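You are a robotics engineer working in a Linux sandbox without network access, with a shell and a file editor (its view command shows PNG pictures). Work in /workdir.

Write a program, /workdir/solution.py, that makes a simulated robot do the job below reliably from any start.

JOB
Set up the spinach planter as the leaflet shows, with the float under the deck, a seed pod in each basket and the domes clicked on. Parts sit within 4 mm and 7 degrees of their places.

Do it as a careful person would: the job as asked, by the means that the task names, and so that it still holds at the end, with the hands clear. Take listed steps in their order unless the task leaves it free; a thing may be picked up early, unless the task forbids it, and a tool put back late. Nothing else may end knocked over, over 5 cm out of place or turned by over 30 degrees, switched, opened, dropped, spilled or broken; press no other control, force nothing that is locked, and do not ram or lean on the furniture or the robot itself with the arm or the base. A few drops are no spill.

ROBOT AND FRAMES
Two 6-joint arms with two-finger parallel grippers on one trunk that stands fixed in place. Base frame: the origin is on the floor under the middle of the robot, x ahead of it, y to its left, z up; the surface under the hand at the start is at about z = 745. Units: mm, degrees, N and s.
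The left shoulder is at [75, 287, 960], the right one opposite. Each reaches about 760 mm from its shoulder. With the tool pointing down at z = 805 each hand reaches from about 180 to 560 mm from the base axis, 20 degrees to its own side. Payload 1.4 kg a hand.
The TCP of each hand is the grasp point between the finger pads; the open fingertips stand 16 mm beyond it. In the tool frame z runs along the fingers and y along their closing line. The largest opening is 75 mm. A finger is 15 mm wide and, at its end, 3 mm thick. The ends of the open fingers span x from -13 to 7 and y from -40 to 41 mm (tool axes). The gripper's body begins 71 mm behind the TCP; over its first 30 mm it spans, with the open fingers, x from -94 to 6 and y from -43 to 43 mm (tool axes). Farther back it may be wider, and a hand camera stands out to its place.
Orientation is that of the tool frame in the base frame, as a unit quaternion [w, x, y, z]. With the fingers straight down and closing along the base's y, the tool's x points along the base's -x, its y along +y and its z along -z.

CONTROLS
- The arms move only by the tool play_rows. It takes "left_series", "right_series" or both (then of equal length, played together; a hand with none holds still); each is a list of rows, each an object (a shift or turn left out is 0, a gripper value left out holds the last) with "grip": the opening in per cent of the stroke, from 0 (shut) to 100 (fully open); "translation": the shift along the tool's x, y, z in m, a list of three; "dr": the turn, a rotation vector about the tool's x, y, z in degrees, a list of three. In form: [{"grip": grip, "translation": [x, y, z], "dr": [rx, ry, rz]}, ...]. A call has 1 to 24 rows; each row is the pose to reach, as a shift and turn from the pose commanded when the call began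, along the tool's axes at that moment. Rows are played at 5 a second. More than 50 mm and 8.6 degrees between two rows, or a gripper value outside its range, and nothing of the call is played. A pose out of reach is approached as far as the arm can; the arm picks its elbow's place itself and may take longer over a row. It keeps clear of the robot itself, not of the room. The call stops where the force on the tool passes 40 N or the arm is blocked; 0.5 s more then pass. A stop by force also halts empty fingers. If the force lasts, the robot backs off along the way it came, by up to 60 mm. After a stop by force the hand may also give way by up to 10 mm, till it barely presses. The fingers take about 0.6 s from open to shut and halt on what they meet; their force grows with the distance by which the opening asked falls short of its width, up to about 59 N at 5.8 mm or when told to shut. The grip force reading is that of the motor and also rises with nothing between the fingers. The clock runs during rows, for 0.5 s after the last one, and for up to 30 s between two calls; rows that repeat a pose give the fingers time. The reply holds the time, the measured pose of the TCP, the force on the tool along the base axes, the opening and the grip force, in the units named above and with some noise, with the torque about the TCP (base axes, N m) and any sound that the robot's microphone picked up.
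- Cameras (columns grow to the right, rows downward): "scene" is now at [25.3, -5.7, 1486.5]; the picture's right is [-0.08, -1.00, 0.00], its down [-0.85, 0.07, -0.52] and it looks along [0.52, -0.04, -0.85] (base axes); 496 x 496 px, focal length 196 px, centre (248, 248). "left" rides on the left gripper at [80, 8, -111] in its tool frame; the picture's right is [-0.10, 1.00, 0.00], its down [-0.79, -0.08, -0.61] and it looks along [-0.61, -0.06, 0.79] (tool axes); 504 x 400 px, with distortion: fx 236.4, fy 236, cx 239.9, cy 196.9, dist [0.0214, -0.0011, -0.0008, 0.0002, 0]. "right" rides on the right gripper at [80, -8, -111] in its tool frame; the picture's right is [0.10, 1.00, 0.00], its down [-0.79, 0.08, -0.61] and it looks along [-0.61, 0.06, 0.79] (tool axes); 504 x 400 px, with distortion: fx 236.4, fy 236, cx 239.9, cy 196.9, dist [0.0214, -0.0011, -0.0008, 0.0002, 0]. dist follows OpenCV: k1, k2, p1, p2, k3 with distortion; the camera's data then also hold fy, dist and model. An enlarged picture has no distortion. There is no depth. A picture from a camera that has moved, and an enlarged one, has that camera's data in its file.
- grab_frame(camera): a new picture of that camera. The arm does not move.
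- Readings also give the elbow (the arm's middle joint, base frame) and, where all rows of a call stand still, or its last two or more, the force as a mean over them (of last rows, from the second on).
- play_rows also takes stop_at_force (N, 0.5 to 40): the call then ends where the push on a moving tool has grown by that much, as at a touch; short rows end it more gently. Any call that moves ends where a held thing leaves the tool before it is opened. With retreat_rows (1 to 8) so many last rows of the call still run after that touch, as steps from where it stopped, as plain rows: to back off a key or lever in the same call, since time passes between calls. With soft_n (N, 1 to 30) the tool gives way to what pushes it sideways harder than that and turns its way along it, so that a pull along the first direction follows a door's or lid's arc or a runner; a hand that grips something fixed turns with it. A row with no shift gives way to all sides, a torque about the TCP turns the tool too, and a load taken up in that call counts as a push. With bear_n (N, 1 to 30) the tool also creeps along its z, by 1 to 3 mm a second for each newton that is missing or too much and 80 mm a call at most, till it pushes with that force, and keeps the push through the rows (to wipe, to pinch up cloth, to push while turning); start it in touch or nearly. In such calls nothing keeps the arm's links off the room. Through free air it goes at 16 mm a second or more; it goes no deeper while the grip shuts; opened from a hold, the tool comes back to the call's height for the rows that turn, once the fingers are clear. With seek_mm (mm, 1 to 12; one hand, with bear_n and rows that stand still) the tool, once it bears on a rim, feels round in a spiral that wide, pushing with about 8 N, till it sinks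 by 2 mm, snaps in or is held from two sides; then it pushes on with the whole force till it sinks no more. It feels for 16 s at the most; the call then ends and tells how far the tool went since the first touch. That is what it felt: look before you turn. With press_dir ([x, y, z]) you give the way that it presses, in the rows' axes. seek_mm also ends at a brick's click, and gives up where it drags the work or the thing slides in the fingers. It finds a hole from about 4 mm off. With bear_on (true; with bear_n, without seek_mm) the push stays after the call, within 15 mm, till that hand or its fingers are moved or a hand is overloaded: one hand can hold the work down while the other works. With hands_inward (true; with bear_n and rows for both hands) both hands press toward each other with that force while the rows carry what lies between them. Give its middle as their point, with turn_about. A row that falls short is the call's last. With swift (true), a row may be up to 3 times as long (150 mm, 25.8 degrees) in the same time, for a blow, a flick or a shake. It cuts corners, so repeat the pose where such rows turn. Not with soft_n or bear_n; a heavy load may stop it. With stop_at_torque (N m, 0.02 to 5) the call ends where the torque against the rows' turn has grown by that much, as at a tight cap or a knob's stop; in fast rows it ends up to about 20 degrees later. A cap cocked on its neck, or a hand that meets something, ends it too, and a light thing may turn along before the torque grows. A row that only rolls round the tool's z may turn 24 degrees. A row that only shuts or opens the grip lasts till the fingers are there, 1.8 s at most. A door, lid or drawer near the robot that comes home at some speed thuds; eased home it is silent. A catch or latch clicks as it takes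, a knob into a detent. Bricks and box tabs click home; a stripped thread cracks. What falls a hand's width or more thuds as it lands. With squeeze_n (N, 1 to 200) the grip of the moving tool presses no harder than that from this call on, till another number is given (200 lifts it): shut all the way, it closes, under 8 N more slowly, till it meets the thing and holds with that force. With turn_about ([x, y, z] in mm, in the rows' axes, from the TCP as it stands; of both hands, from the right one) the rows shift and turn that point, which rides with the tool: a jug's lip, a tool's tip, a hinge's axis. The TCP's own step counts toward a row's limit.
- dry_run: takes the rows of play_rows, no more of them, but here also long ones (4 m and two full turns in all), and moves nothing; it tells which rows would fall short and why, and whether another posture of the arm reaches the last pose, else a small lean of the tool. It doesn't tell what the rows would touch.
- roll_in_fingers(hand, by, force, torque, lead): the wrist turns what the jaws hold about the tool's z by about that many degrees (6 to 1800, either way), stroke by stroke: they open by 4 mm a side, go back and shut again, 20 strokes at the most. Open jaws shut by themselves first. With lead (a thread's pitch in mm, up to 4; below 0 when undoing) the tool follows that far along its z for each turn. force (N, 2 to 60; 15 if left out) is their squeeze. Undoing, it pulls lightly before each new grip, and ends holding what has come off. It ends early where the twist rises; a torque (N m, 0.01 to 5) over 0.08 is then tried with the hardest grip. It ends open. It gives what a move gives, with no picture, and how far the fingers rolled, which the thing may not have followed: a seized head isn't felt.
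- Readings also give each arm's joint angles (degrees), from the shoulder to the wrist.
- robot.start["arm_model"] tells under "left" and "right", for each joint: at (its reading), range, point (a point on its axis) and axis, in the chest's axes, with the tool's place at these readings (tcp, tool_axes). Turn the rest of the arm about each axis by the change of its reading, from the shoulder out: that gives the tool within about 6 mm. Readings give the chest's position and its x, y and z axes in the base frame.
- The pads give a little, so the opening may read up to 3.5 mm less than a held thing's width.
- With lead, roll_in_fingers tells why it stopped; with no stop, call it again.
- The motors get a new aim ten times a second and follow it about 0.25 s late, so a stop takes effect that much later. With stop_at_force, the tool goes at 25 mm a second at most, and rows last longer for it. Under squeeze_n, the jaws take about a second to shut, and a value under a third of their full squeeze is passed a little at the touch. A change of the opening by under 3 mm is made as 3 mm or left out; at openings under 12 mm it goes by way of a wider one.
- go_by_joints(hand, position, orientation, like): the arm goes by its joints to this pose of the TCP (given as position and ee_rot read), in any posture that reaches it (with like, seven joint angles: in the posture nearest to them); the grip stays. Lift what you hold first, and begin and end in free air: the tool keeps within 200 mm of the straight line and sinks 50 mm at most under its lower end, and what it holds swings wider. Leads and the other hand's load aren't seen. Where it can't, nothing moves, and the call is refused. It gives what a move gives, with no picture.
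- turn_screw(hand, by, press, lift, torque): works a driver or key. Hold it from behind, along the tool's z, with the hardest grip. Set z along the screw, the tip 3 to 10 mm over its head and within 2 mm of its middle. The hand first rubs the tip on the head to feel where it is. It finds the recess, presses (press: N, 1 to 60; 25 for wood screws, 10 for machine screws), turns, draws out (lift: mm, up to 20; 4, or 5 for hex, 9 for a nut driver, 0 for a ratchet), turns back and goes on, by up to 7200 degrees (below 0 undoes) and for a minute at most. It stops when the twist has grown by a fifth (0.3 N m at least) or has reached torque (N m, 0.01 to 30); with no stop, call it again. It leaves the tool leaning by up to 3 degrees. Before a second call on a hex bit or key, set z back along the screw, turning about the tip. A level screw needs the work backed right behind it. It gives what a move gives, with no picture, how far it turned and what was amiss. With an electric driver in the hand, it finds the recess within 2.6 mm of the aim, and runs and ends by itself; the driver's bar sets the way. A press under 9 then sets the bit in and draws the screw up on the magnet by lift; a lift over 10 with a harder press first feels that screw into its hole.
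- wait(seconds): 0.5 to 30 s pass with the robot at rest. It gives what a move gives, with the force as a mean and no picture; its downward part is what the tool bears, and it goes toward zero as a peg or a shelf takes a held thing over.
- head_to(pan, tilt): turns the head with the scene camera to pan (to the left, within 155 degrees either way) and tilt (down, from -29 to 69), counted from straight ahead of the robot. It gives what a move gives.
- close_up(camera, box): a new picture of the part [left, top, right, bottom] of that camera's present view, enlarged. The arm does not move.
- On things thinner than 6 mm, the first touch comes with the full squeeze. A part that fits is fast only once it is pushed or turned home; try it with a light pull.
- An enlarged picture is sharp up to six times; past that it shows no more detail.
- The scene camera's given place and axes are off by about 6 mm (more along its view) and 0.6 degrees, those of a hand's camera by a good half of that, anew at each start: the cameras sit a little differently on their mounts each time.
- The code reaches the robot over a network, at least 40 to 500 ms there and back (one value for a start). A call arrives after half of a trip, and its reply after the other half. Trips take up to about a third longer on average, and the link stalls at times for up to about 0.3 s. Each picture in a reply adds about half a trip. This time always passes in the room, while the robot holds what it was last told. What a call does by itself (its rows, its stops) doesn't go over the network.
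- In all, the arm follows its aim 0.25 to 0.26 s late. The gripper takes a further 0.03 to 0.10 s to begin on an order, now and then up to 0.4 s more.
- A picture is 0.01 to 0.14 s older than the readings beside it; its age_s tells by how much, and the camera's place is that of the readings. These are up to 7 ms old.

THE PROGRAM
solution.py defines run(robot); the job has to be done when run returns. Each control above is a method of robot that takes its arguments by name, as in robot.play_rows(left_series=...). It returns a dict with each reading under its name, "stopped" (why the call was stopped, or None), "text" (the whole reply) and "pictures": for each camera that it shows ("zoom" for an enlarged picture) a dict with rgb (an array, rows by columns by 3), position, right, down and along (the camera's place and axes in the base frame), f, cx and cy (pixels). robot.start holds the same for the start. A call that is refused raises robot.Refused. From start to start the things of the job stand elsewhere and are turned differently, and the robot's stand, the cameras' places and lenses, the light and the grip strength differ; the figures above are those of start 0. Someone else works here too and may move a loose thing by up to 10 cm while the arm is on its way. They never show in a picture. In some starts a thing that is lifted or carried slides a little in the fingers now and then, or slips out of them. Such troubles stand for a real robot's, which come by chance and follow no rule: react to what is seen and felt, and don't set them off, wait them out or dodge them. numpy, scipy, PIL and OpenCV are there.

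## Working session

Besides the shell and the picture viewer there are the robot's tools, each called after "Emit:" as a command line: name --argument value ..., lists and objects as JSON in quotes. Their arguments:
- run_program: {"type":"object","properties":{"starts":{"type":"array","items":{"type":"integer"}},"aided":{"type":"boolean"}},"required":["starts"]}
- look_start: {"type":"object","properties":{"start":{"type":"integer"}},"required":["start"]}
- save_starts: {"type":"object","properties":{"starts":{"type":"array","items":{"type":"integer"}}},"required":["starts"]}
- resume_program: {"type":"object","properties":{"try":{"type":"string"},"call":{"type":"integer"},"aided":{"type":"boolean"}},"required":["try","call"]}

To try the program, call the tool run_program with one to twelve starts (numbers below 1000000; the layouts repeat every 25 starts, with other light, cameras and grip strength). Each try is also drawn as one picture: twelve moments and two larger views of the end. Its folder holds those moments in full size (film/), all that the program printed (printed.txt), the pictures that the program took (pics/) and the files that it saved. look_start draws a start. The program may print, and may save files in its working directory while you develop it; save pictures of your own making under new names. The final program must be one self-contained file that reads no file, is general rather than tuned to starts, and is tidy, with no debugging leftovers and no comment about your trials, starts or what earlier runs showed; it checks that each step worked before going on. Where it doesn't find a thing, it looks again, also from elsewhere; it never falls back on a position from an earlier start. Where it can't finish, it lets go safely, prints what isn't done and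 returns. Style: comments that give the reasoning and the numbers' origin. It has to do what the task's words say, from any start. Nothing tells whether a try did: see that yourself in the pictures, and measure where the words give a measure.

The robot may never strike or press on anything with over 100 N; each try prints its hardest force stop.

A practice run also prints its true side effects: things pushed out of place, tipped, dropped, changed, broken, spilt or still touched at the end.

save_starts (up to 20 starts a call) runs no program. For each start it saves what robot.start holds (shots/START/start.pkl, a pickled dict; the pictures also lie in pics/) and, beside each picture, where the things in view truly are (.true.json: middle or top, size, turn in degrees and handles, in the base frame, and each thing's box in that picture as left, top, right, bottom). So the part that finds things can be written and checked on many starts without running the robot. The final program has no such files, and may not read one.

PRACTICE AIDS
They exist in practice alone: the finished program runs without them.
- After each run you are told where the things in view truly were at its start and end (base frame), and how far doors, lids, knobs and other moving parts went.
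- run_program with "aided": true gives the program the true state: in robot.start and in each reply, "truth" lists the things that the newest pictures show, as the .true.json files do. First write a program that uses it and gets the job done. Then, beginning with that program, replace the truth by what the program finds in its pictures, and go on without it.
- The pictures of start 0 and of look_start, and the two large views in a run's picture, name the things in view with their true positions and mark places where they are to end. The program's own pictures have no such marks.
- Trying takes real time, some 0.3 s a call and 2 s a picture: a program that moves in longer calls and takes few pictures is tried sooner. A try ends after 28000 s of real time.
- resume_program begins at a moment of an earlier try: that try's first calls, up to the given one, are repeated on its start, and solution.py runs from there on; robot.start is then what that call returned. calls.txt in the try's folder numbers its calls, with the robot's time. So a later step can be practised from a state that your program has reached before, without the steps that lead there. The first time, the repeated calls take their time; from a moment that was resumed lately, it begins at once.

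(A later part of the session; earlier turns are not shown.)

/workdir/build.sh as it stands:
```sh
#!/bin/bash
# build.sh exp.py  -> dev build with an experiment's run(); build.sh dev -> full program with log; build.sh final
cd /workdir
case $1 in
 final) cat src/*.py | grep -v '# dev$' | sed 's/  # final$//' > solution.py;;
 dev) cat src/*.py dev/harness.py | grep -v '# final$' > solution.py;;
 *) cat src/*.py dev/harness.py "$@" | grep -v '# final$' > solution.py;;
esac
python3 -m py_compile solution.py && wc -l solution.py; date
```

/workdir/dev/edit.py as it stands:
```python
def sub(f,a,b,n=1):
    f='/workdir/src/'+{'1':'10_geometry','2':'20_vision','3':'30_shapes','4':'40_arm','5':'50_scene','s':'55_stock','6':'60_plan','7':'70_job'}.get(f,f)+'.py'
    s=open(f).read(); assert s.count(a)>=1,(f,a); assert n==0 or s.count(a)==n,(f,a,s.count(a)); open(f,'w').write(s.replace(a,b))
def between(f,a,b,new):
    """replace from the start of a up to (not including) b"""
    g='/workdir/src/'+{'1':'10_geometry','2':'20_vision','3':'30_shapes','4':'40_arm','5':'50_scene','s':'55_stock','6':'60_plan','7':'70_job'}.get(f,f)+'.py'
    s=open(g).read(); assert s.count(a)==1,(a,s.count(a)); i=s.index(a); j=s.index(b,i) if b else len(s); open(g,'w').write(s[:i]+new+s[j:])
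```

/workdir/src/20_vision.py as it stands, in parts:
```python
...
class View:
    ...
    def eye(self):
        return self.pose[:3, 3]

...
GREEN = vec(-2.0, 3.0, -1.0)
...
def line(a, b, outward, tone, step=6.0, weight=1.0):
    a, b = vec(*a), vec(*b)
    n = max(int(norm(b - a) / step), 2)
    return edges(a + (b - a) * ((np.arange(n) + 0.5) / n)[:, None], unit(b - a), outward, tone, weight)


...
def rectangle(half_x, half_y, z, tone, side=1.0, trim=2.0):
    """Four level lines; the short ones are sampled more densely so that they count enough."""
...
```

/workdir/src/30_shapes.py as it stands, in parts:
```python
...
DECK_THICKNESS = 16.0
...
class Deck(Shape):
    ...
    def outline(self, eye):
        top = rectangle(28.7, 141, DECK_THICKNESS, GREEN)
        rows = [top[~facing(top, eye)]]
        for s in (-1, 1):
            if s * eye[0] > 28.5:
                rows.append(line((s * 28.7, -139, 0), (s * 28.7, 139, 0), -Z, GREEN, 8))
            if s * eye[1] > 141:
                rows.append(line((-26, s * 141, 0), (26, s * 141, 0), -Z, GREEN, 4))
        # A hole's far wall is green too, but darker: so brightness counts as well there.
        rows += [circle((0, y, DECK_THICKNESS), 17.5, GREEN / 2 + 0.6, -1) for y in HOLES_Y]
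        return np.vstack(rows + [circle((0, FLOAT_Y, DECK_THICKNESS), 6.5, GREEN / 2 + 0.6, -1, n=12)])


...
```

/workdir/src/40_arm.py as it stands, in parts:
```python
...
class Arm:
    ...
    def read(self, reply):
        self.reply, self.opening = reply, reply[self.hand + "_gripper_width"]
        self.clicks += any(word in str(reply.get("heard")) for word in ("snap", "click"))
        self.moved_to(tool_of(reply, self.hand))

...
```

```bash
cd /workdir && sed -n 331,650p src/70_job.py
```

```text
        giver.held = None
        giver.grip(first.width + 14)
        giver.back_off(50)
        self.park(giver)
        return taker

    # -- placing ------------------------------------------------------------
    def orient(self, arm, seat):
        """Choose which way the held part is to face in its seat, as round ones may face any way.

        Returns the height and the opening at which to let go, or None if the hand cannot get there.
        """
        scene, held = self.scene, arm.held
        # Less reach is asked for than in planning, as the part never sits in the fingers quite as planned.
        stance = placing(arm, seat, scene.tank, [Grasp(inv(held.pose), arm.opening + 1, 0)], scene.room(), 30).best(0)
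        if stance.tool is None:
            return None
        T = inv(scene.tank @ seat.pose) @ stance.tool @ held.pose
        arm.held = Thing(held.shape, held.pose @ pose(R=T[:3, :3].T))
        return T[2, 3], stance.opening

    def tool_for(self, arm, T):
        """The tool's pose that puts the held part at T in the tank's frame."""
        return self.scene.tank @ T @ inv(arm.held.pose)

    def lookout(self, arm, seat):
        """A posture beside the seat at which the held part shows against wood; rather behind the tank,
        where a part that slips out stays on the bench."""
        view, room, solids, options = copy(arm.whole), self.scene.room(), self.scene.solids(), []
        view.pose, view.fingers = arm.mount, hand_solids(arm.opening)
        points = apply(arm.held.pose, Trace(view, arm.held.shape, arm.held.pose).points)
        for aside, along, up in product((0, 60, 80, 105, 130, -60, -80), (0, -50, 50), (HOVER, HOVER + 20)):
            tool = self.tool_for(arm, shifted(seat.gates[0], (aside, along, up)))
            q = arm.roughly(tool)
            if len(points) and arm.slack(q) > 2 and room.gaps(arm.balls(q, arm.opening)).min() > 10:
                eye = apply(tool, view.eye)
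                lost = np.any([solid.hides(eye, 3 * apply(tool, points) - 2 * eye) for solid in solids], 0).mean()
                options.append((5 * lost + (abs(aside) + abs(along)) / 100 + (aside < 0) + up / 50 + arm.strain(q) / 2, tool))
        return arm.solve(min(options, key=lambda o: o[0])[1] if options else self.tool_for(arm, shifted(seat.gates[0], HOVER * Z)))

    def miss(self, arm, T):
        """By how much the ends of the held part lie beside and above where pose T has them."""
        ends = arm.held.shape.ends
        off = apply(inv(self.scene.tank) @ arm.tool @ arm.held.pose, ends) - apply(T, ends)
        return np.hypot(off[:, 0], off[:, 1]).max(), off[:, 2].max()

    def catches(self, arm, T, allowed):
        """Lower the part to T; the soft arm stops short where it catches."""
        arm.glide(self.tool_for(arm, T), speed=6)
        if arm.held.shape in (DECK, BAR):  # a long part swings in the fingers instead
            self.oversee(arm)
        note("lower", np.round(self.miss(arm, T), 1), arm.reply[arm.hand + "_force"], off_truth(arm.held.shape, arm.tool @ arm.held.pose))  # dev
        return self.miss(arm, T)[1] > allowed

    def lower(self, arm, seat, T):
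        # A dome that stops on its basket's rim, 7 mm short, slips on once it is let go or pressed.
        allowed = 4.5 + 6.5 * (seat.shape is DOME or seat.play > 5)
        if self.catches(arm, T, allowed) or self.miss(arm, T)[0] > seat.play + 4:
            aside, short = self.miss(arm, T)
            raise Caught(f"the {seat.shape.name} ended {short:.0f} mm above and {aside:.0f} mm beside its place")

    def wiggle(self, arm, tool):
        """Two small circles, bearing on a rim with 2 or 3 N: a part drops in from 3 mm off."""
        steps = np.arange(19)
        radii = 4 * np.minimum(1, np.minimum(steps + 1, steps[::-1]) / 3)
        arm.follow([arm.solve(shifted(tool, turn(Z * 40 * k) @ X * r)) for k, r in zip(steps, radii)])
        note("wiggled", gap(tool, arm.tool), arm.held and off_truth(arm.held.shape, arm.tool @ arm.held.pose))  # dev

    def line_up(self, arm, seat, gate):
        long = seat.shape in (DECK, BAR)
        tolerance = vec(seat.play / 2, seat.play / 2, 2, 0.6 if long else 1, 1, 0.3 if long else 5)
        for _ in range(3):
            arm.settle(self.tool_for(arm, gate), arm.held.pose[:3, 3], tolerance)
            moved = self.oversee(arm)
            note("lined", np.round(self.miss(arm, gate), 1), round(moved, 1))  # dev
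            if moved > 8:
                raise Trouble("the tank has been moved")
            if not 0.7 * seat.play < self.miss(arm, gate)[0] < 8:
                break
        if self.miss(arm, gate)[0] > seat.play + 2 or self.miss(arm, gate)[1] > 5:
            raise Trouble(f"the {seat.shape.name} does not come into line")

    def place(self, arm, seat, aside):
        if not self.orient(arm, seat) and isinstance(seat.shape, Lathe):
            arm = self.hand_over(arm, seat)
        if self.orient(arm, seat):
            self.travel(arm, self.lookout(arm, seat))
            self.glance_at_held(arm)
            self.oversee(arm)
        way = self.orient(arm, seat)
        if not way:
            raise BadGrip(f"the {seat.shape.name} sits askew in the fingers")
        note("place", "q", arm.q.round(), way)  # dev
        self.insert(arm, seat._replace(pose=shifted(seat.pose, aside), gates=[shifted(T, aside) for T in seat.gates]), *way)

    def insert(self, arm, seat, drop, opening):
        """Bring the held part down through its gates, and let go `drop` mm above its seat."""
        gates = seat.gates
        self.travel(arm, arm.solve(self.tool_for(arm, shifted(gates[0], HOVER * Z))), margin=8)
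        arm.glide(self.tool_for(arm, gates[0]), speed=8)
        if seat.play < 5:
            if seat.shape not in (DECK, BAR) and abs(seat.pose[0, 3]) < 50:  # these hide the tank from the hand camera
                self.take_bearings(arm)
            self.line_up(arm, seat, gates[0])
        for above, gate in zip(gates, gates[1:]):
            self.lower(arm, seat, shifted(above, (gate - above)[2, 3] * Z))
            self.line_up(arm, seat, gate)
        if seat.rim:
            past = shifted(seat.pose, max(seat.rim - 6, drop) * Z)
            if self.catches(arm, past, 3):
                self.wiggle(arm, self.tool_for(arm, past))
            if seat.rim - 14 > drop:
                self.lower(arm, seat, shifted(seat.pose, (seat.rim - 14) * Z))
        self.lower(arm, seat, shifted(seat.pose, drop * Z))
        self.let_go(arm, opening)

    def let_go(self, arm, opening):
        """The fingers first open just a little, so that a part that was under strain stays between them."""
        self.scene.last_seen[arm.held.shape], arm.held = arm.tool @ arm.held.pose, None
        arm.grip(min(arm.opening + 5, opening), opening)
        arm.back_off(STANDOFF)

    def click_home(self, seat, allowed):
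        """Press a dome down with shut fingertips till it clicks, which takes about 15 N.

        Returns False, without pressing, if its top stands more than `allowed` mm high: it is askew then.
        """
        def askew():
            arm.glide(shifted(tool, -4 * Z), speed=5)
            note("touch", arm.hand, arm.q.round(), gap(tool @ pose(TIP), arm.tool @ pose(TIP)), in_tank(DOME, scene.tank @ seat.pose))  # dev
            return (apply(arm.tool, TIP) - apply(tool, TIP))[2] > allowed

        scene, top = self.scene, seat.shape.height * Z
        # At a lean of 10 degrees the push runs through the wrist's axis. The lower corner of the tips touches.
        tips = [grasp_at(top, tool_axes(0, lean), 0, abs(lean - 10) / 15, TIP) for lean in range(5, 41, 5)]
        room = scene.room()
        choices = [(tip.cost + stances.best(i).cost, arm, stances.best(i).tool) for arm in self.arms.values()
                   for stances in [Stances(arm, DOME, scene.tank @ seat.pose, tips, room, 20, [(3, 0, 0)])] for i, tip in enumerate(tips)]
        _, arm, tool = min(choices, key=lambda choice: choice[0])
        if tool is None:
            raise Trouble("no way to press the dome")
        tool = inv(scene.tank) @ shifted(tool, -3 * Z)
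        self.travel(arm, arm.solve(scene.tank @ shifted(tool, 25 * Z)), 0)
        if self.oversee(arm) > 8:
            raise Trouble("the tank has been moved")
        self.take_bearings(arm)
        tool, clicks = scene.tank @ tool, arm.clicks
        arm.glide(shifted(tool, 6 * Z), speed=8)
        arm.settle(shifted(tool, 6 * Z), TIP, vec(1.5, 1.5, 2, 3, 3, 5))
        if askew():
            self.wiggle(arm, shifted(tool, -2 * Z))
            if askew():
                arm.glide(shifted(tool, 25 * Z))
                return False
        q = arm.solve(shifted(tool, -2 * Z))
        for forces in ((4, 8, 12, 15), (18,), (21,), (24,), (27,)):
            arm.follow([q] * len(forces), push=forces)
            note("push", forces[-1], gap(tool @ pose(TIP), arm.tool @ pose(TIP)), arm.reply[arm.hand + "_force"], off_truth(seat.shape, scene.tank @ seat.pose))  # dev
            if arm.clicks > clicks:
                break
        arm.follow([q] * 3, push=np.array([2, 1, 0]) * forces[-1] / 3, rest=0)
        arm.glide(shifted(tool, 25 * Z))
        return True

    def lift_off(self, seat):
        """Take a dome that sits askew off its basket and set it down. The pod keeps it near its seat."""
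        scene = self.scene
        arm, _, grasp, stance = self.plan(seat, [Thing(DOME, scene.tank @ shifted(seat.pose, 3 * Z))])
        self.travel(arm, arm.solve(backed(stance.tool, STANDOFF)), stance.opening)
        if self.oversee(arm) > 3:
            raise Trouble("the tank has been moved")
        self.take(arm, DOME, grasp, stance.tool, 8)
        arm.glide(shifted(stance.tool, 35 * Z), speed=6)
        self.put_down(arm)

    # -- when things go wrong -----------------------------------------------
    def draw_back(self):
        """Free the hands: empty ones back along the fingers, one that holds a part upwards."""
        for arm in sorted(self.arms.values(), key=lambda arm: bool(arm.held)):
            if abs(arm.q - PARK[arm.hand]).max() > 3:
                if not arm.held and arm.opening > 3 and arm.reply[arm.hand + "_gripper_force"] > 4:
                    arm.grip(arm.opening + 14)
                up = rise_of(Thing(arm.held.shape, arm.tool @ arm.held.pose), self.scene.room()) if arm.held else 0
                if up and arm.slack(arm.roughly(shifted(arm.tool, up * Z))) > 1:
                    arm.glide(shifted(arm.tool, up * Z), speed=8)
                else:
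                    arm.back_off(50)

    def put_down(self, arm):
        """Set the held part down: a long one back where it came from if that is free, others
        on a free spot of the board that is well within reach, upright if they can be."""
        scene, shape = self.scene, arm.held.shape
        arm.local, home = np.eye(4), [self.origin] * (shape in (DECK, BAR, POST))
        axes = [self.origin[:3, :3]] if shape in (DECK, BAR) else [
            turn(Z * yaw) @ turn(Y * tilt) for tilt in POSTURES[shape][::-1 if shape is POST else 1]
            for yaw in range(0, 360, 45 if tilt % 180 else 360)]
        near = self.origin[:3, 3] if home else BASE[arm.hand] + 330 * X
        spots = sorted(apply(scene.board.pose, [(x, y, 0) for x in range(-120, 131, 50) for y in range(-330, 331, 55)]),
                       key=lambda spot: norm(spot - near))
        poses = [pose(spot - R @ shape.middle * (1, 1, 0) - (shape.balls[:, :3] @ R[2] - shape.balls[:, 3]).min() * Z, R)
                 for R in axes for spot in spots]
        room = scene.room()
        for T in home + poses:
            in_holder = T is self.origin and scene.in_holder(Thing(shape, T))
            free = in_holder or room.gaps(balls_at(T, shape.balls))[2:].min() > (2 if T is self.origin else 25)
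            if free and self.letdowns_at(T[:3, 3]) < 2:
                at = inv(scene.tank) @ T
                spot = Seat(shape, at, [shifted(at, 45 * Z)], 1.7, (2, 5), 40) if in_holder else Seat(shape, at, [shifted(at, 15 * Z)], 8, (2, 5, 8))
                way = self.orient(arm, spot)
                if way:
                    self.letdowns.append(T[:3, 3])
                    self.insert(arm, spot, *way)
                    return self.letdowns.pop()
        raise Trouble(f"no free spot for the {shape.name}")

    # -- the leaflet's steps ------------------------------------------------
    def seats(self):
        """The seats in the leaflet's order. Each is worked out from how the parts before it have come to sit."""
        def seat(shape, T, heights, play, drops, rim=None):
            return Seat(shape, T, [shifted(T, height * Z) for height in heights], play, drops, rim)

        def fitted(shape):
            return [thing.pose for thing in self.scene.fitted if thing.shape is shape]

        yield seat(FLOAT, pose((0, FLOAT_Y, FLOOR_Z)), (70, 16), 2.5, (2, 4, 7), 13)
        # The deck goes over the float's rod first, wherever that stands, and then into the tank's rim.
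        rod = apply(fitted(FLOAT)[0], FLOAT.height * Z) - FLOAT_Y * Y
        yield Seat(DECK, pose(LEDGE_Z * Z), [pose(rod + 4 * Z), pose((0, 0, TANK_HEIGHT + 4))], 1.4, (0, 3), 8)
        # Each arm fills the row from its far end, so that it need not reach over what is there.
        holes = [level(fitted(DECK)[0] @ pose(y * Y), 0) for y in HOLES_Y]
        for T in holes[::-1]:
            yield seat(BASKET, shifted(T, BASKET_Z * Z), (44,), 4, (3, 5, 7, 9))
        for T in holes[::-1]:
            yield seat(POD, shifted(T, POD_Z * Z), (55,), 4, (4, 7, 10, 13, 17, 22))
        for T in holes:
            yield seat(DOME, shifted(T, DOME_Z * Z), (22, 10), 2.2, (-2,))
        for y in (SOCKET_Y, -SOCKET_Y):
            yield seat(POST, pose((0, y, POST_Z)), (55,), 1.7, (2, 5), 50)
        left, right = (apply(T, POST.height * Z) for T in fitted(POST))
        yield seat(BAR, pose((left + right) / 2 * (1, 1, 0) + BAR_Z * Z, turn(Z * (heading(left - right) - 90))), (29,), 1.5, (2, 5))

    def carrier(self):
        return next((arm for arm in self.arms.values() if arm.held), None)

    def clicks(self):
        return sum(arm.clicks for arm in self.arms.values())

    def aim(self, seat, caught):
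        """How far beside its seat a part is aimed: a dome at its basket, and any part by turns."""
        under = [thing.pose - seat.pose for thing in self.scene.fitted if thing.shape is BASKET and seat.shape is DOME]
        rounds, step = divmod(caught, len(DITHER))
        return seat.play * DITHER[step] * (1, 2.5)[rounds % 2] + min([D[:3, 3] * (1, 1, 0) for D in under], key=norm, default=0)

    def fill(self, seat):
        """Bring a part into its seat and see that it is there, taking what happens as it comes."""
        caught, failures, presses, lifts, clicks, upset, self.tried = 0, 0, 0, 0, self.clicks(), None, []
        for _ in range(ATTEMPTS):
            try:
                if upset:
                    self.draw_back()
                    if self.carrier() and not isinstance(upset, Caught):
                        self.check()
                upset = None
                if not self.carrier():
                    thing, failures = self.check(seat), 0
                    if thing and (seat.shape is not DOME or self.clicks() > clicks):
                        return self.scene.accept(thing)
                    if thing and presses < 2 and self.click_home(seat, 3.2 + 0.6 * lifts):
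                        presses += 1
                    elif thing:
                        lifts, presses = lifts + 1, 0
                        self.lift_off(seat)
                    if thing:
                        continue
                    self.scene.survey()
                    self.pick(seat)
                    clicks, presses = self.clicks(), 0
                if failures < (6 if seat.shape is POST else 4):
                    self.place(self.carrier(), seat, self.aim(seat, caught))
                else:  # a new grip may go better
                    self.put_down(self.carrier())
            except (Trouble, ValueError) as trouble:
                print(f"{trouble}; trying again")
                dev_trace(trouble)  # dev
                caught, upset = caught + isinstance(trouble, Caught), trouble
                failures += 6 if isinstance(trouble, BadGrip) else 1
        raise Trouble(f"a {seat.shape.name} is still not in its place")

    def give_up(self):
        """Leave nothing in the fingers and the hands clear, as far as that can be done."""
        for _ in range(8):
            try:
                self.draw_back()
                while self.carrier():
                    self.put_down(self.carrier())
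                for arm in self.arms.values():
                    self.park(arm)
                return
            except (Trouble, ValueError) as trouble:
                print(trouble)


def run(robot):
    job = Job(robot)
    try:
        dev_start(job) or job.prepare()  # dev
        job.prepare()  # final
        for seat in job.seats():
            if dev_skip(job, seat):  # dev
                continue  # dev
            job.fill(seat)
        print("The planter is set up.")
    except Trouble as trouble:
        print(f"Giving up: {trouble}.")
        print("Not done:", ", ".join(shape.name for shape in job.scene.wanted) if job.scene else "everything")
        if job.scene:
            job.give_up()
```

```bash
cd /workdir && python3 - <<'E'
exec(open('/workdir/dev/edit.py').read())
sub('3','top = rectangle(28.7, 141, DECK_THICKNESS, GREEN)','top = rectangle(28.7, 141.5, DECK_THICKNESS, GREEN)')
sub('3','''            if s * eye[1] > 141:
                rows.append(line((-26, s * 141, 0), (26, s * 141, 0), -Z, GREEN, 4))''','''            if s * eye[1] > 141.5:
                rows.append(line((-26, s * 141.5, 0), (26, s * 141.5, 0), -Z, GREEN, 4))''')
E
./build.sh dev && time python3 dev/mock.py 2 2>&1 | tail -15; cat dev/ev.sh
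```

```text
2580 solution.py
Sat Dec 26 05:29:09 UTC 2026
layout 2 [ 316. -130.  757.]
   | dome | meet [ 430.  -116.2  991.9] [  2.4  12.9 143.1 -66.6 -57.8  40.1] [-31.1  42.7  81.5   3.4  59.6 -91.9] hold [-0.  0. 17.] 30
264 1993 52
#!/bin/bash
# ev.sh RUN [pattern] [width]: events of a run, repeats folded
f=/workdir/runs/$1/out.txt
grep -E "${2:-PRINT|HEARD|MOVED|TAKEN|=====}" $f | grep -E '^\[' | sed -e 's/; trying again//' -e 's/ cpu [0-9]*//' -e 's/===== /#/' -e 's/  */ /g' -e 's/\[ /[/g' -e 's/PRINT //' -e 's/HEARD //' -e 's/the \([a-z ]*\) ended \(.*\) mm above and \(.*\) mm beside its place/\1 +\2\/\3/' -e 's/no place for the hands to pass the/nopass/' -e 's/ in the fingers//' -e 's/TAKEN as slid .*ERR/slid/' -e 's/snap None/snap/' -e 's/Not done.*//' | cut -c1-${3:-90} | awk '{k=$0; sub(/^\[[0-9]+\] /,"",k); if(k!=p) printf "%s | ", $0; p=k} END{print ""}' | sed -e 's/\(\[[0-9]*\] #[0-9]* [a-z]* | \)\+\(\[[0-9]*\] #\)/\2/g'
real	0m52.453s
user	1m36.061s
sys	0m0.151s
```

Emit:
run_program --starts '[62,54,50,51,53,56]' --aided true

```text
start 62: the program ran to its end; ended at 620 s after 447 calls; force stops 0; side effects: none; picture: runs/025_start62/film.png
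truly, at the start (base frame, mm): water float middle [335.0, -386.0, 804.0], turned 51.0 degrees; planter deck middle [416.0, -80.0, 775.0], turned -90.0 degrees; net basket middle [458.0, 326.0, 772.0], turned 113.0 degrees; spinach seed pod middle [361.0, 330.0, 776.0], turned 69.0 degrees; net basket middle [250.0, 276.0, 784.0], turned 120.0 degrees; spinach seed pod middle [457.0, 178.0, 788.0], turned -98.0 degrees; net basket middle [280.0, 166.0, 784.0], turned 78.0 degrees; spinach seed pod middle [599.0, 167.0, 757.0], turned 93.0 degrees; net basket middle [361.0, 216.0, 784.0], turned -164.0 degrees; spinach seed pod middle [604.0, 318.0, 757.0], turned 87.0 degrees; lamp post middle [516.0, -402.0, 857.0], turned -90.0 degrees; grow light bar middle [511.0, -80.0, 776.0], turned -90.0 degrees; grow dome middle [299.0, -478.0, 769.0], turned 61.0 degrees; grow dome middle [400.0, -440.0, 774.0], turned -117.0 degrees; grow dome middle [262.0, -392.0, 774.0], turned -123.0 degrees; grow dome middle [498.0, -504.0, 762.0], turned -166.0 degrees
truly, at the end (base frame, mm): water float middle [316.0, -196.0, 808.0], turned 96.0 degrees; planter deck middle [315.0, -81.0, 827.0], turned -90.0 degrees; net basket middle [315.0, -141.0, 822.0], turned 82.0 degrees; spinach seed pod middle [316.0, -141.0, 830.0], turned 51.0 degrees; net basket middle [316.0, -86.0, 822.0], turned 92.0 degrees; spinach seed pod middle [317.0, -87.0, 830.0], turned -135.0 degrees; net basket middle [316.0, 26.0, 822.0], turned 46.0 degrees; spinach seed pod middle [599.0, 167.0, 757.0], turned 93.0 degrees; net basket middle [316.0, -30.0, 822.0], turned 161.0 degrees; spinach seed pod middle [316.0, -30.0, 830.0], turned -28.0 degrees; lamp post middle [516.0, -328.0, 857.0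], turned -90.0 degrees; lamp post middle [516.0, -402.0, 857.0], turned -90.0 degrees; grow light bar middle [511.0, -80.0, 776.0], turned -90.0 degrees; grow dome middle [299.0, -478.0, 769.0], turned 61.0 degrees; grow dome middle [400.0, -440.0, 774.0], turned -117.0 degrees; grow dome middle [262.0, -392.0, 774.0], turned -123.0 degrees
again
no way to bring a pod to its place; trying again
no way to bring a pod to its place; trying again
no way to bring a pod to its place; trying again
no way to bring a pod to its place; trying again
no way to bring a pod to its place; trying again
no way to bring a pod to its place; trying again
no way to bring a pod to its place; trying again
no way to bring a pod to its place; trying again
no way to bring a pod to its place; trying again
no way to bring a pod to its place; trying again
Giving up: a pod is still not in its place.
Not done: dome, dome, dome, pod, dome, post, post, light bar

start 54: the program ran to its end; ended at 1137 s after 655 calls; force stops 0; side effects: none; picture: runs/025_start54/film.png
truly, at the start (base frame, mm): water float middle [259.0, -390.0, 804.0], turned -28.0 degrees; planter deck middle [416.0, -130.0, 775.0], turned -90.0 degrees; net basket middle [375.0, 123.0, 784.0], turned 139.0 degrees; spinach seed pod middle [231.0, 230.0, 776.0], turned 19.0 degrees; net basket middle [323.0, 220.0, 784.0], turned 120.0 degrees; spinach seed pod middle [549.0, 277.0, 776.0], turned 8.0 degrees; net basket middle [539.0, 124.0, 784.0], turned 97.0 degrees; spinach seed pod middle [450.0, 108.0, 788.0], turned 24.0 degrees; net basket middle [401.0, 279.0, 763.0], turned 6.0 degrees; spinach seed pod middle [259.0, 161.0, 788.0], turned -18.0 degrees; lamp post middle [516.0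, -378.0, 857.0], turned -90.0 degrees; lamp post middle [516.0, -452.0, 857.0], turned -90.0 degrees; grow light bar middle [511.0, -130.0, 776.0], turned -90.0 degrees; grow dome middle [416.0, -532.0, 768.0], turned 157.0 degrees; grow dome middle [247.0, -502.0, 770.0], turned 140.0 degrees; grow dome middle [393.0, -384.0, 774.0], turned -89.0 degrees
truly, at the end (base frame, mm): water float middle [316.0, -246.0, 808.0], turned -14.0 degrees; planter deck middle [316.0, -129.0, 827.0], turned -90.0 degrees; net basket middle [315.0, -190.0, 822.0], turned 136.0 degrees; spinach seed pod middle [316.0, -134.0, 830.0], turned 4.0 degrees; net basket middle [316.0, -134.0, 822.0], turned 90.0 degrees; spinach seed pod middle [315.0, -78.0, 830.0], turned -38.0 degrees; net basket middle [316.0, -78.0, 822.0], turned 52.0 degrees; spinach seed pod middle [317.0, -20.0, 830.0], turned -21.0 degrees; net basket middle [317.0, -21.0, 822.0], turned 135.0 degrees; spinach seed pod middle [315.0, -190.0, 830.0], turned -3.0 degrees; lamp post middle [316.0, -294.0, 877.0], turned -60.0 degrees; lamp post middle [316.0, 34.0, 877.0], turned -14.0 degrees; grow light bar middle [315.0, -130.0, 972.0], turned -90.0 degrees; grow dome middle [316.0, -78.0, 861.0], turned -161.0 degrees; grow dome middle [316.0, -134.0, 861.0], turned -154.0 degrees; grow dome middle [317.0, -21.0, 861.0], turned -46.0 degrees
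The planter is set up.

start 50: the program ran to its end; ended at 1162 s after 935 calls; force stops 0; side effects: none; picture: runs/025_start50/film.png
truly, at the start (base frame, mm): water float middle [438.0, -433.0, 792.0], turned 54.0 degrees; planter deck middle [466.0, -30.0, 775.0], turned -90.0 degrees; net basket middle [419.0, 388.0, 772.0], turned 54.0 degrees; spinach seed pod middle [572.0, 224.0, 788.0], turned -98.0 degrees; net basket middle [373.0, 297.0, 784.0], turned 168.0 degrees; spinach seed pod middle [608.0, 366.0, 776.0], turned -117.0 degrees; net basket middle [343.0, 195.0, 784.0], turned -90.0 degrees; spinach seed pod middle [339.0, 361.0, 776.0], turned -12.0 degrees; net basket middle [437.0, 196.0, 784.0], turned 77.0 degrees; spinach seed pod middle [279.0, 240.0, 776.0], turned -165.0 degrees; lamp post middle [566.0, -278.0, 857.0], turned -90.0 degrees; lamp post middle [566.0, -352.0, 857.0], turned -90.0 degrees; grow light bar middle [580.0, -3.0, 776.0], turned 89.0 degrees; grow dome middle [432.0, -291.0, 774.0], turned 20.0 degrees; grow dome middle [325.0, -444.0, 762.0], turned 106.0 degrees; grow dome middle [326.0, -339.0, 774.0], turned 171.0 degrees
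truly, at the end (base frame, mm): water float middle [366.0, -145.0, 808.0], turned 84.0 degrees; planter deck middle [366.0, -29.0, 827.0], turned -90.0 degrees; net basket middle [366.0, -89.0, 822.0], turned 15.0 degrees; spinach seed pod middle [368.0, 22.0, 830.0], turned -152.0 degrees; net basket middle [367.0, -35.0, 822.0], turned 155.0 degrees; spinach seed pod middle [368.0, 78.0, 830.0], turned 144.0 degrees; net basket middle [367.0, 78.0, 822.0], turned -103.0 degrees; spinach seed pod middle [366.0, -90.0, 830.0], turned -33.0 degrees; net basket middle [367.0, 23.0, 822.0], turned 76.0 degrees; spinach seed pod middle [367.0, -35.0, 830.0], turned -175.0 degrees; lamp post middle [366.0, -193.0, 877.0], turned -95.0 degrees; lamp post middle [366.0, 134.0, 877.0], turned -30.0 degrees; grow light bar middle [580.0, 0.0, 777.0], turned 85.0 degrees; grow dome middle [367.0, 23.0, 861.0], turned 50.0 degrees; grow dome middle [367.0, 78.0, 861.0], turned -99.0 degrees; grow dome middle [367.0, -35.0, 861.0], turned -41.0 degrees
 in sight; trying again
no light bar is in sight; trying again
no light bar is in sight; trying again
no light bar is in sight; trying again
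no light bar is in sight; trying again
no light bar is in sight; trying again
no light bar is in sight; trying again
no light bar is in sight; trying again
no light bar is in sight; trying again
no light bar is in sight; trying again
no light bar is in sight; trying again
no light bar is in sight; trying again
no light bar is in sight; trying again
no light bar is in sight; trying again
Giving up: a light bar is still not in its place.
Not done: light bar

start 51: the program ran to its end; ended at 1164 s after 677 calls; force stops 0; side effects: none; picture: runs/025_start51/film.png
truly, at the start (base frame, mm): water float middle [424.0, -336.0, 792.0], turned 156.0 degrees; planter deck middle [466.0, 70.0, 775.0], turned -90.0 degrees; net basket middle [529.0, 491.0, 763.0], turned -179.0 degrees; spinach seed pod middle [284.0, 402.0, 776.0], turned -180.0 degrees; net basket middle [358.0, 413.0, 784.0], turned -20.0 degrees; net basket middle [410.0, 329.0, 784.0], turned -102.0 degrees; spinach seed pod middle [537.0, 317.0, 788.0], turned -172.0 degrees; net basket middle [454.0, 477.0, 762.0], turned -42.0 degrees; lamp post middle [566.0, -178.0, 857.0], turned -90.0 degrees; lamp post middle [566.0, -252.0, 857.0], turned -90.0 degrees; grow light bar middle [561.0, 70.0, 776.0], turned -90.0 degrees; grow dome middle [574.0, -332.0, 768.0], turned 127.0 degrees; grow dome middle [317.0, -331.0, 768.0], turned 14.0 degrees; grow dome middle [387.0, -262.0, 774.0], turned 177.0 degrees; grow dome middle [494.0, -303.0, 774.0], turned -137.0 degrees; planter tank middle [366.0, 70.0, 792.0], turned -90.0 degrees
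truly, at the end (base frame, mm): water float middle [365.0, -45.0, 808.0], turned 140.0 degrees; planter deck middle [366.0, 70.0, 827.0], turned -90.0 degrees; net basket middle [368.0, 177.0, 822.0], turned 16.0 degrees; spinach seed pod middle [366.0, 9.0, 830.0], turned 119.0 degrees; net basket middle [366.0, 9.0, 822.0], turned -79.0 degrees; spinach seed pod middle [367.0, 120.0, 830.0], turned -155.0 degrees; net basket middle [365.0, 65.0, 822.0], turned -135.0 degrees; spinach seed pod middle [364.0, 64.0, 830.0], turned 129.0 degrees; net basket middle [367.0, 121.0, 822.0], turned 114.0 degrees; spinach seed pod middle [368.0, 176.0, 830.0], turned -34.0 degrees; lamp post middle [366.0, -94.0, 877.0], turned -60.0 degrees; lamp post middle [366.0, 234.0, 877.0], turned -60.0 degrees; grow light bar middle [366.0, 70.0, 972.0], turned -90.0 degrees; grow dome middle [366.0, 9.0, 861.0], turned 177.0 degrees; grow dome middle [368.0, 177.0, 861.0], turned 180.0 degrees; grow dome middle [365.0, 65.0, 861.0], turned -153.0 degrees
the basket is no longer under the hand; trying again
no place for the hands to pass the dome; trying again
The planter is set up.

start 53: the program ran to its end; ended at 958 s after 646 calls; force stops 0; side effects: none; picture: runs/025_start53/film.png
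truly, at the start (base frame, mm): water float middle [413.0, -335.0, 792.0], turned 29.0 degrees; planter deck middle [516.0, 70.0, 775.0], turned -90.0 degrees; net basket middle [432.0, 389.0, 784.0], turned 165.0 degrees; spinach seed pod middle [331.0, 359.0, 776.0], turned -87.0 degrees; net basket middle [558.0, 479.0, 772.0], turned -66.0 degrees; net basket middle [645.0, 301.0, 784.0], turned -177.0 degrees; spinach seed pod middle [374.0, 367.0, 788.0], turned 67.0 degrees; net basket middle [374.0, 468.0, 772.0], turned -124.0 degrees; spinach seed pod middle [571.0, 300.0, 788.0], turned -170.0 degrees; lamp post middle [616.0, -178.0, 857.0], turned -90.0 degrees; lamp post middle [616.0, -252.0, 857.0], turned -90.0 degrees; grow light bar middle [611.0, 70.0, 776.0], turned -90.0 degrees; grow dome middle [543.0, -203.0, 774.0], turned 116.0 degrees; grow dome middle [427.0, -260.0, 774.0], turned -36.0 degrees; grow dome middle [471.0, -175.0, 774.0], turned -90.0 degrees; grow dome middle [579.0, -381.0, 762.0], turned 13.0 degrees
truly, at the end (base frame, mm): water float middle [416.0, -44.0, 808.0], turned 43.0 degrees; planter deck middle [416.0, 71.0, 827.0], turned -90.0 degrees; net basket middle [417.0, 65.0, 822.0], turned 135.0 degrees; spinach seed pod middle [417.0, 64.0, 830.0], turned -103.0 degrees; net basket middle [417.0, 122.0, 822.0], turned -141.0 degrees; spinach seed pod middle [417.0, 122.0, 830.0], turned -97.0 degrees; net basket middle [416.0, 179.0, 822.0], turned 109.0 degrees; spinach seed pod middle [417.0, 9.0, 830.0], turned 97.0 degrees; net basket middle [417.0, 9.0, 822.0], turned -136.0 degrees; spinach seed pod middle [416.0, 178.0, 830.0], turned 129.0 degrees; lamp post middle [416.0, -94.0, 877.0], turned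 -60.0 degrees; lamp post middle [416.0, 234.0, 877.0], turned -90.0 degrees; grow light bar middle [416.0, 70.0, 972.0], turned -90.0 degrees; grow dome middle [417.0, 122.0, 861.0], turned 174.0 degrees; grow dome middle [416.0, 179.0, 861.0], turned -49.0 degrees; grow dome middle [417.0, 9.0, 861.0], turned -73.0 degrees
The planter is set up.

start 56: the program ran to its end; ended at 1148 s after 701 calls; force stops 0; side effects: none; picture: runs/025_start56/film.png
truly, at the start (base frame, mm): water float middle [357.0, -180.0, 804.0], turned -68.0 degrees; planter deck middle [466.0, 70.0, 775.0], turned -90.0 degrees; net basket middle [288.0, 473.0, 772.0], turned -35.0 degrees; spinach seed pod middle [496.0, 352.0, 788.0], turned -27.0 degrees; net basket middle [273.0, 389.0, 772.0], turned -48.0 degrees; spinach seed pod middle [531.0, 490.0, 776.0], turned 12.0 degrees; net basket middle [647.0, 367.0, 762.0], turned 78.0 degrees; spinach seed pod middle [546.0, 404.0, 788.0], turned 58.0 degrees; net basket middle [373.0, 302.0, 784.0], turned 96.0 degrees; spinach seed pod middle [494.0, 413.0, 788.0], turned 176.0 degrees; lamp post middle [566.0, -178.0, 857.0], turned -90.0 degrees; lamp post middle [566.0, -252.0, 857.0], turned -90.0 degrees; grow light bar middle [561.0, 70.0, 776.0], turned -90.0 degrees; grow dome middle [295.0, -323.0, 768.0], turned -108.0 degrees; grow dome middle [431.0, -250.0, 774.0], turned 128.0 degrees; grow dome middle [537.0, -331.0, 768.0], turned 67.0 degrees
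truly, at the end (base frame, mm): water float middle [366.0, -45.0, 808.0], turned -68.0 degrees; planter deck middle [365.0, 70.0, 827.0], turned -90.0 degrees; net basket middle [365.0, 8.0, 822.0], turned -79.0 degrees; spinach seed pod middle [365.0, 64.0, 830.0], turned -57.0 degrees; net basket middle [365.0, 64.0, 822.0], turned -77.0 degrees; spinach seed pod middle [366.0, 177.0, 830.0], turned -78.0 degrees; net basket middle [365.0, 178.0, 822.0], turned 19.0 degrees; spinach seed pod middle [366.0, 120.0, 830.0], turned -17.0 degrees; net basket middle [366.0, 121.0, 822.0], turned -26.0 degrees; spinach seed pod middle [366.0, 8.0, 830.0], turned 162.0 degrees; lamp post middle [366.0, 234.0, 877.0], turned -90.0 degrees; lamp post middle [366.0, -94.0, 877.0], turned -79.0 degrees; grow light bar middle [366.0, 70.0, 972.0], turned -90.0 degrees; grow dome middle [366.0, 121.0, 861.0], turned 70.0 degrees; grow dome middle [365.0, 8.0, 861.0], turned 157.0 degrees; grow dome middle [365.0, 178.0, 861.0], turned -171.0 degrees
the basket is not where it was seen; trying again
the tank is not under the hand; trying again
the tank is not under the hand; trying again
the tank is not under the hand; trying again
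the tank is not under the hand; trying again
the post is not where it was seen; trying again
The planter is set up.
```

```bash
cd /workdir; for s in 62 50 51 56; do echo "== $s"; dev/ev.sh 025_start$s "" 70; done; cat dev/seg.sh
```

```text
== 62
[54] #0 float | [69] slid [-0.4 0.9 1.5] t0 | [351] #9 pod | [355] no way to bring a pod to its place | [447] Giving up: a pod is still not in its place. | [447]  | 
== 50
[86] #1 deck | [99] None stopped in row 7 (right hand): the held thing left the tool; | [99] right arm: the part slipped out of the fingers | [108] MOVED 16.0 [0.2, 0.4, 1.0, 0.12, 1.0] 1.0 [492.4 -21.5 767. ] [0 | [231] #4 basket | [246] nopass basket | [522] #10 dome | [569] snap | [573] #11 dome | [614] snap | [619] #12 dome | [655] snap | [659] #13 dome | [697] snap | [777] #16 light bar | [793] None stopped in row 5 (right hand): the held thing left the tool | [793] right arm: the part slipped out of the fingers | [803] MOVED 38.0 [0.02, 0.04, 0.0] 0.47 [262.8 145.9 757. ] [0. 0. -0. | [803] no light bar is in sight | [809] MOVED 38.0 [0.07, 0.04, 0.0] 0.48 [266.6 92.5 745. ] [0. 0. -0.2 | [809] no light bar is in sight | [815] MOVED 38.0 [0.03, 0.04, 0.07] 0.47 [262.6 126.4 757. ] [0. 0. -0 | [815] no light bar is in sight | [821] MOVED 38.0 [0.03, 0.02, 0.0] 0.48 [266.8 148.8 745. ] [0. 0. -0. | [821] no light bar is in sight | [827] MOVED 38.0 [0.03, 0.02, 0.0] 0.48 [266.8 155.5 745. ] [0. 0. -0. | [827] no light bar is in sight | [833] MOVED 38.0 [0.04, 0.09, 0.04] 0.49 [262.8 146.1 757. ] [0. 0. -0 | [833] no light bar is in sight | [839] MOVED 38.0 [0.02, 0.06, 0.0] 0.48 [262.7 143.4 757. ] [0. 0. -0. | [839] no light bar is in sight | [845] MOVED 38.0 [0.02, 0.03, 0.0] 0.48 [262.7 143.2 757. ] [-0. 0. -0 | [845] no light bar is in sight | [851]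 MOVED 38.0 [0.03, 0.02, 0.0] 0.48 [266.8 154.2 745. ] [0. 0. -0. | [851] no light bar is in sight | [857] MOVED 38.0 [0.03, 0.08, 0.06] 0.48 [262.8 133.3 757. ] [0. 0. -0 | [857] no light bar is in sight | [863] MOVED 38.0 [0.03, 0.03, 0.07] 0.48 [262.7 137.4 757. ] [0. 0. -0 | [863] no light bar is in sight | [869] MOVED 38.0 [0.04, 0.04, 0.0] 0.48 [262.8 141.9 757. ] [0. 0. -0. | [869] no light bar is in sight | [875] MOVED 38.0 [0.03, 0.03, 0.08] 0.48 [262.6 137.1 757. ] [0. 0. -0 | [875] no light bar is in sight | [881] MOVED 38.0 [0.04, 0.03, 0.0] 0.47 [266.8 144.1 745. ] [0. 0. -0. | [881] no light bar is in sight | [887] MOVED 38.0 [0.06, 0.03, 0.05] 0.48 [266.8 136.5 745. ] [0. 0. -0 | [887] no light bar is in sight | [893] MOVED 38.0 [0.02, 0.03, 0.0] 0.48 [262.8 151.4 757. ] [0. 0. -0. | [893] no light bar is in sight | [899] MOVED 38.0 [0.08, 0.04, 0.01] 0.48 [266.6 101.4 745. ] [0. 0. -0 | [899] no light bar is in sight | [905] MOVED 38.0 [0.13, 0.14, 0.1] 0.34 [582.5 21.6 757. ] [-0. 0. -5. | [905] no light bar is in sight | [911] MOVED 38.0 [0.04, 0.03, 0.0] 0.47 [266.8 148.1 745. ] [0. 0. -0. | [911] no light bar is in sight | [917] MOVED 38.0 [0.06, 0.04, 0.06] 0.48 [266.8 156.2 745. ] [0. 0. -0 | [917] no light bar is in sight | [923] MOVED 38.0 [0.03, 0.03, 0.0] 0.48 [262.8 150.4 757. ] [0. 0. -0. | [923] no light bar is in sight | [929] MOVED 38.0 [0.04, 0.07, 0.0] 0.49 [262.7 144.7 757. ] [-0. 0. -0 | [929] no light bar is in sight | [935] MOVED 38.0 [0.07, 0.02, 0.0] 0.49 [266.8 156.2 745. ] [0. 0. -0. | [935] no light bar is in sight | [935] Giving up: a light bar is still not in its place. | [935]  | 
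== 51
[169] #3 basket | [177] the basket is no longer under the hand | [375] #10 dome | [387] nopass dome | [438] snap | [442] #11 dome | [485] snap | [489] #12 dome | [527] snap | [531] #13 dome | [570] snap | [645] #16 light bar | [677] The planter is set up. | 
== 56
[174] #4 basket | [180] the basket is not where it was seen | [201] the tank is not under the hand | [413] #10 dome | [458] snap | [462] #11 dome | [505] snap | [509] #12 dome | [553] snap | [557] #13 dome | [596] snap | [600] #14 post | [607] the post is not where it was seen | [675] #16 light bar | [701] The planter is set up. | 
#!/bin/bash
# seg.sh RUN FROM TO [exclude] [width]
f=/workdir/runs/$1/out.txt
awk -F'[][]' -v a=$2 -v b=$3 '$2>=a && $2<=b' $f | grep -v -E "settle|fingers|hole|trace|route${4:+|$4}" | sed -e 's/  */ /g' -e 's/\[ /[/g' -e 's/-0\. /0 /g' -e 's/\. / /g' -e 's/\.\]/]/g' -e 's/ slid .*\] \([a-z ]*@\)/ \1/' | cut -c1-${5:-150}
```

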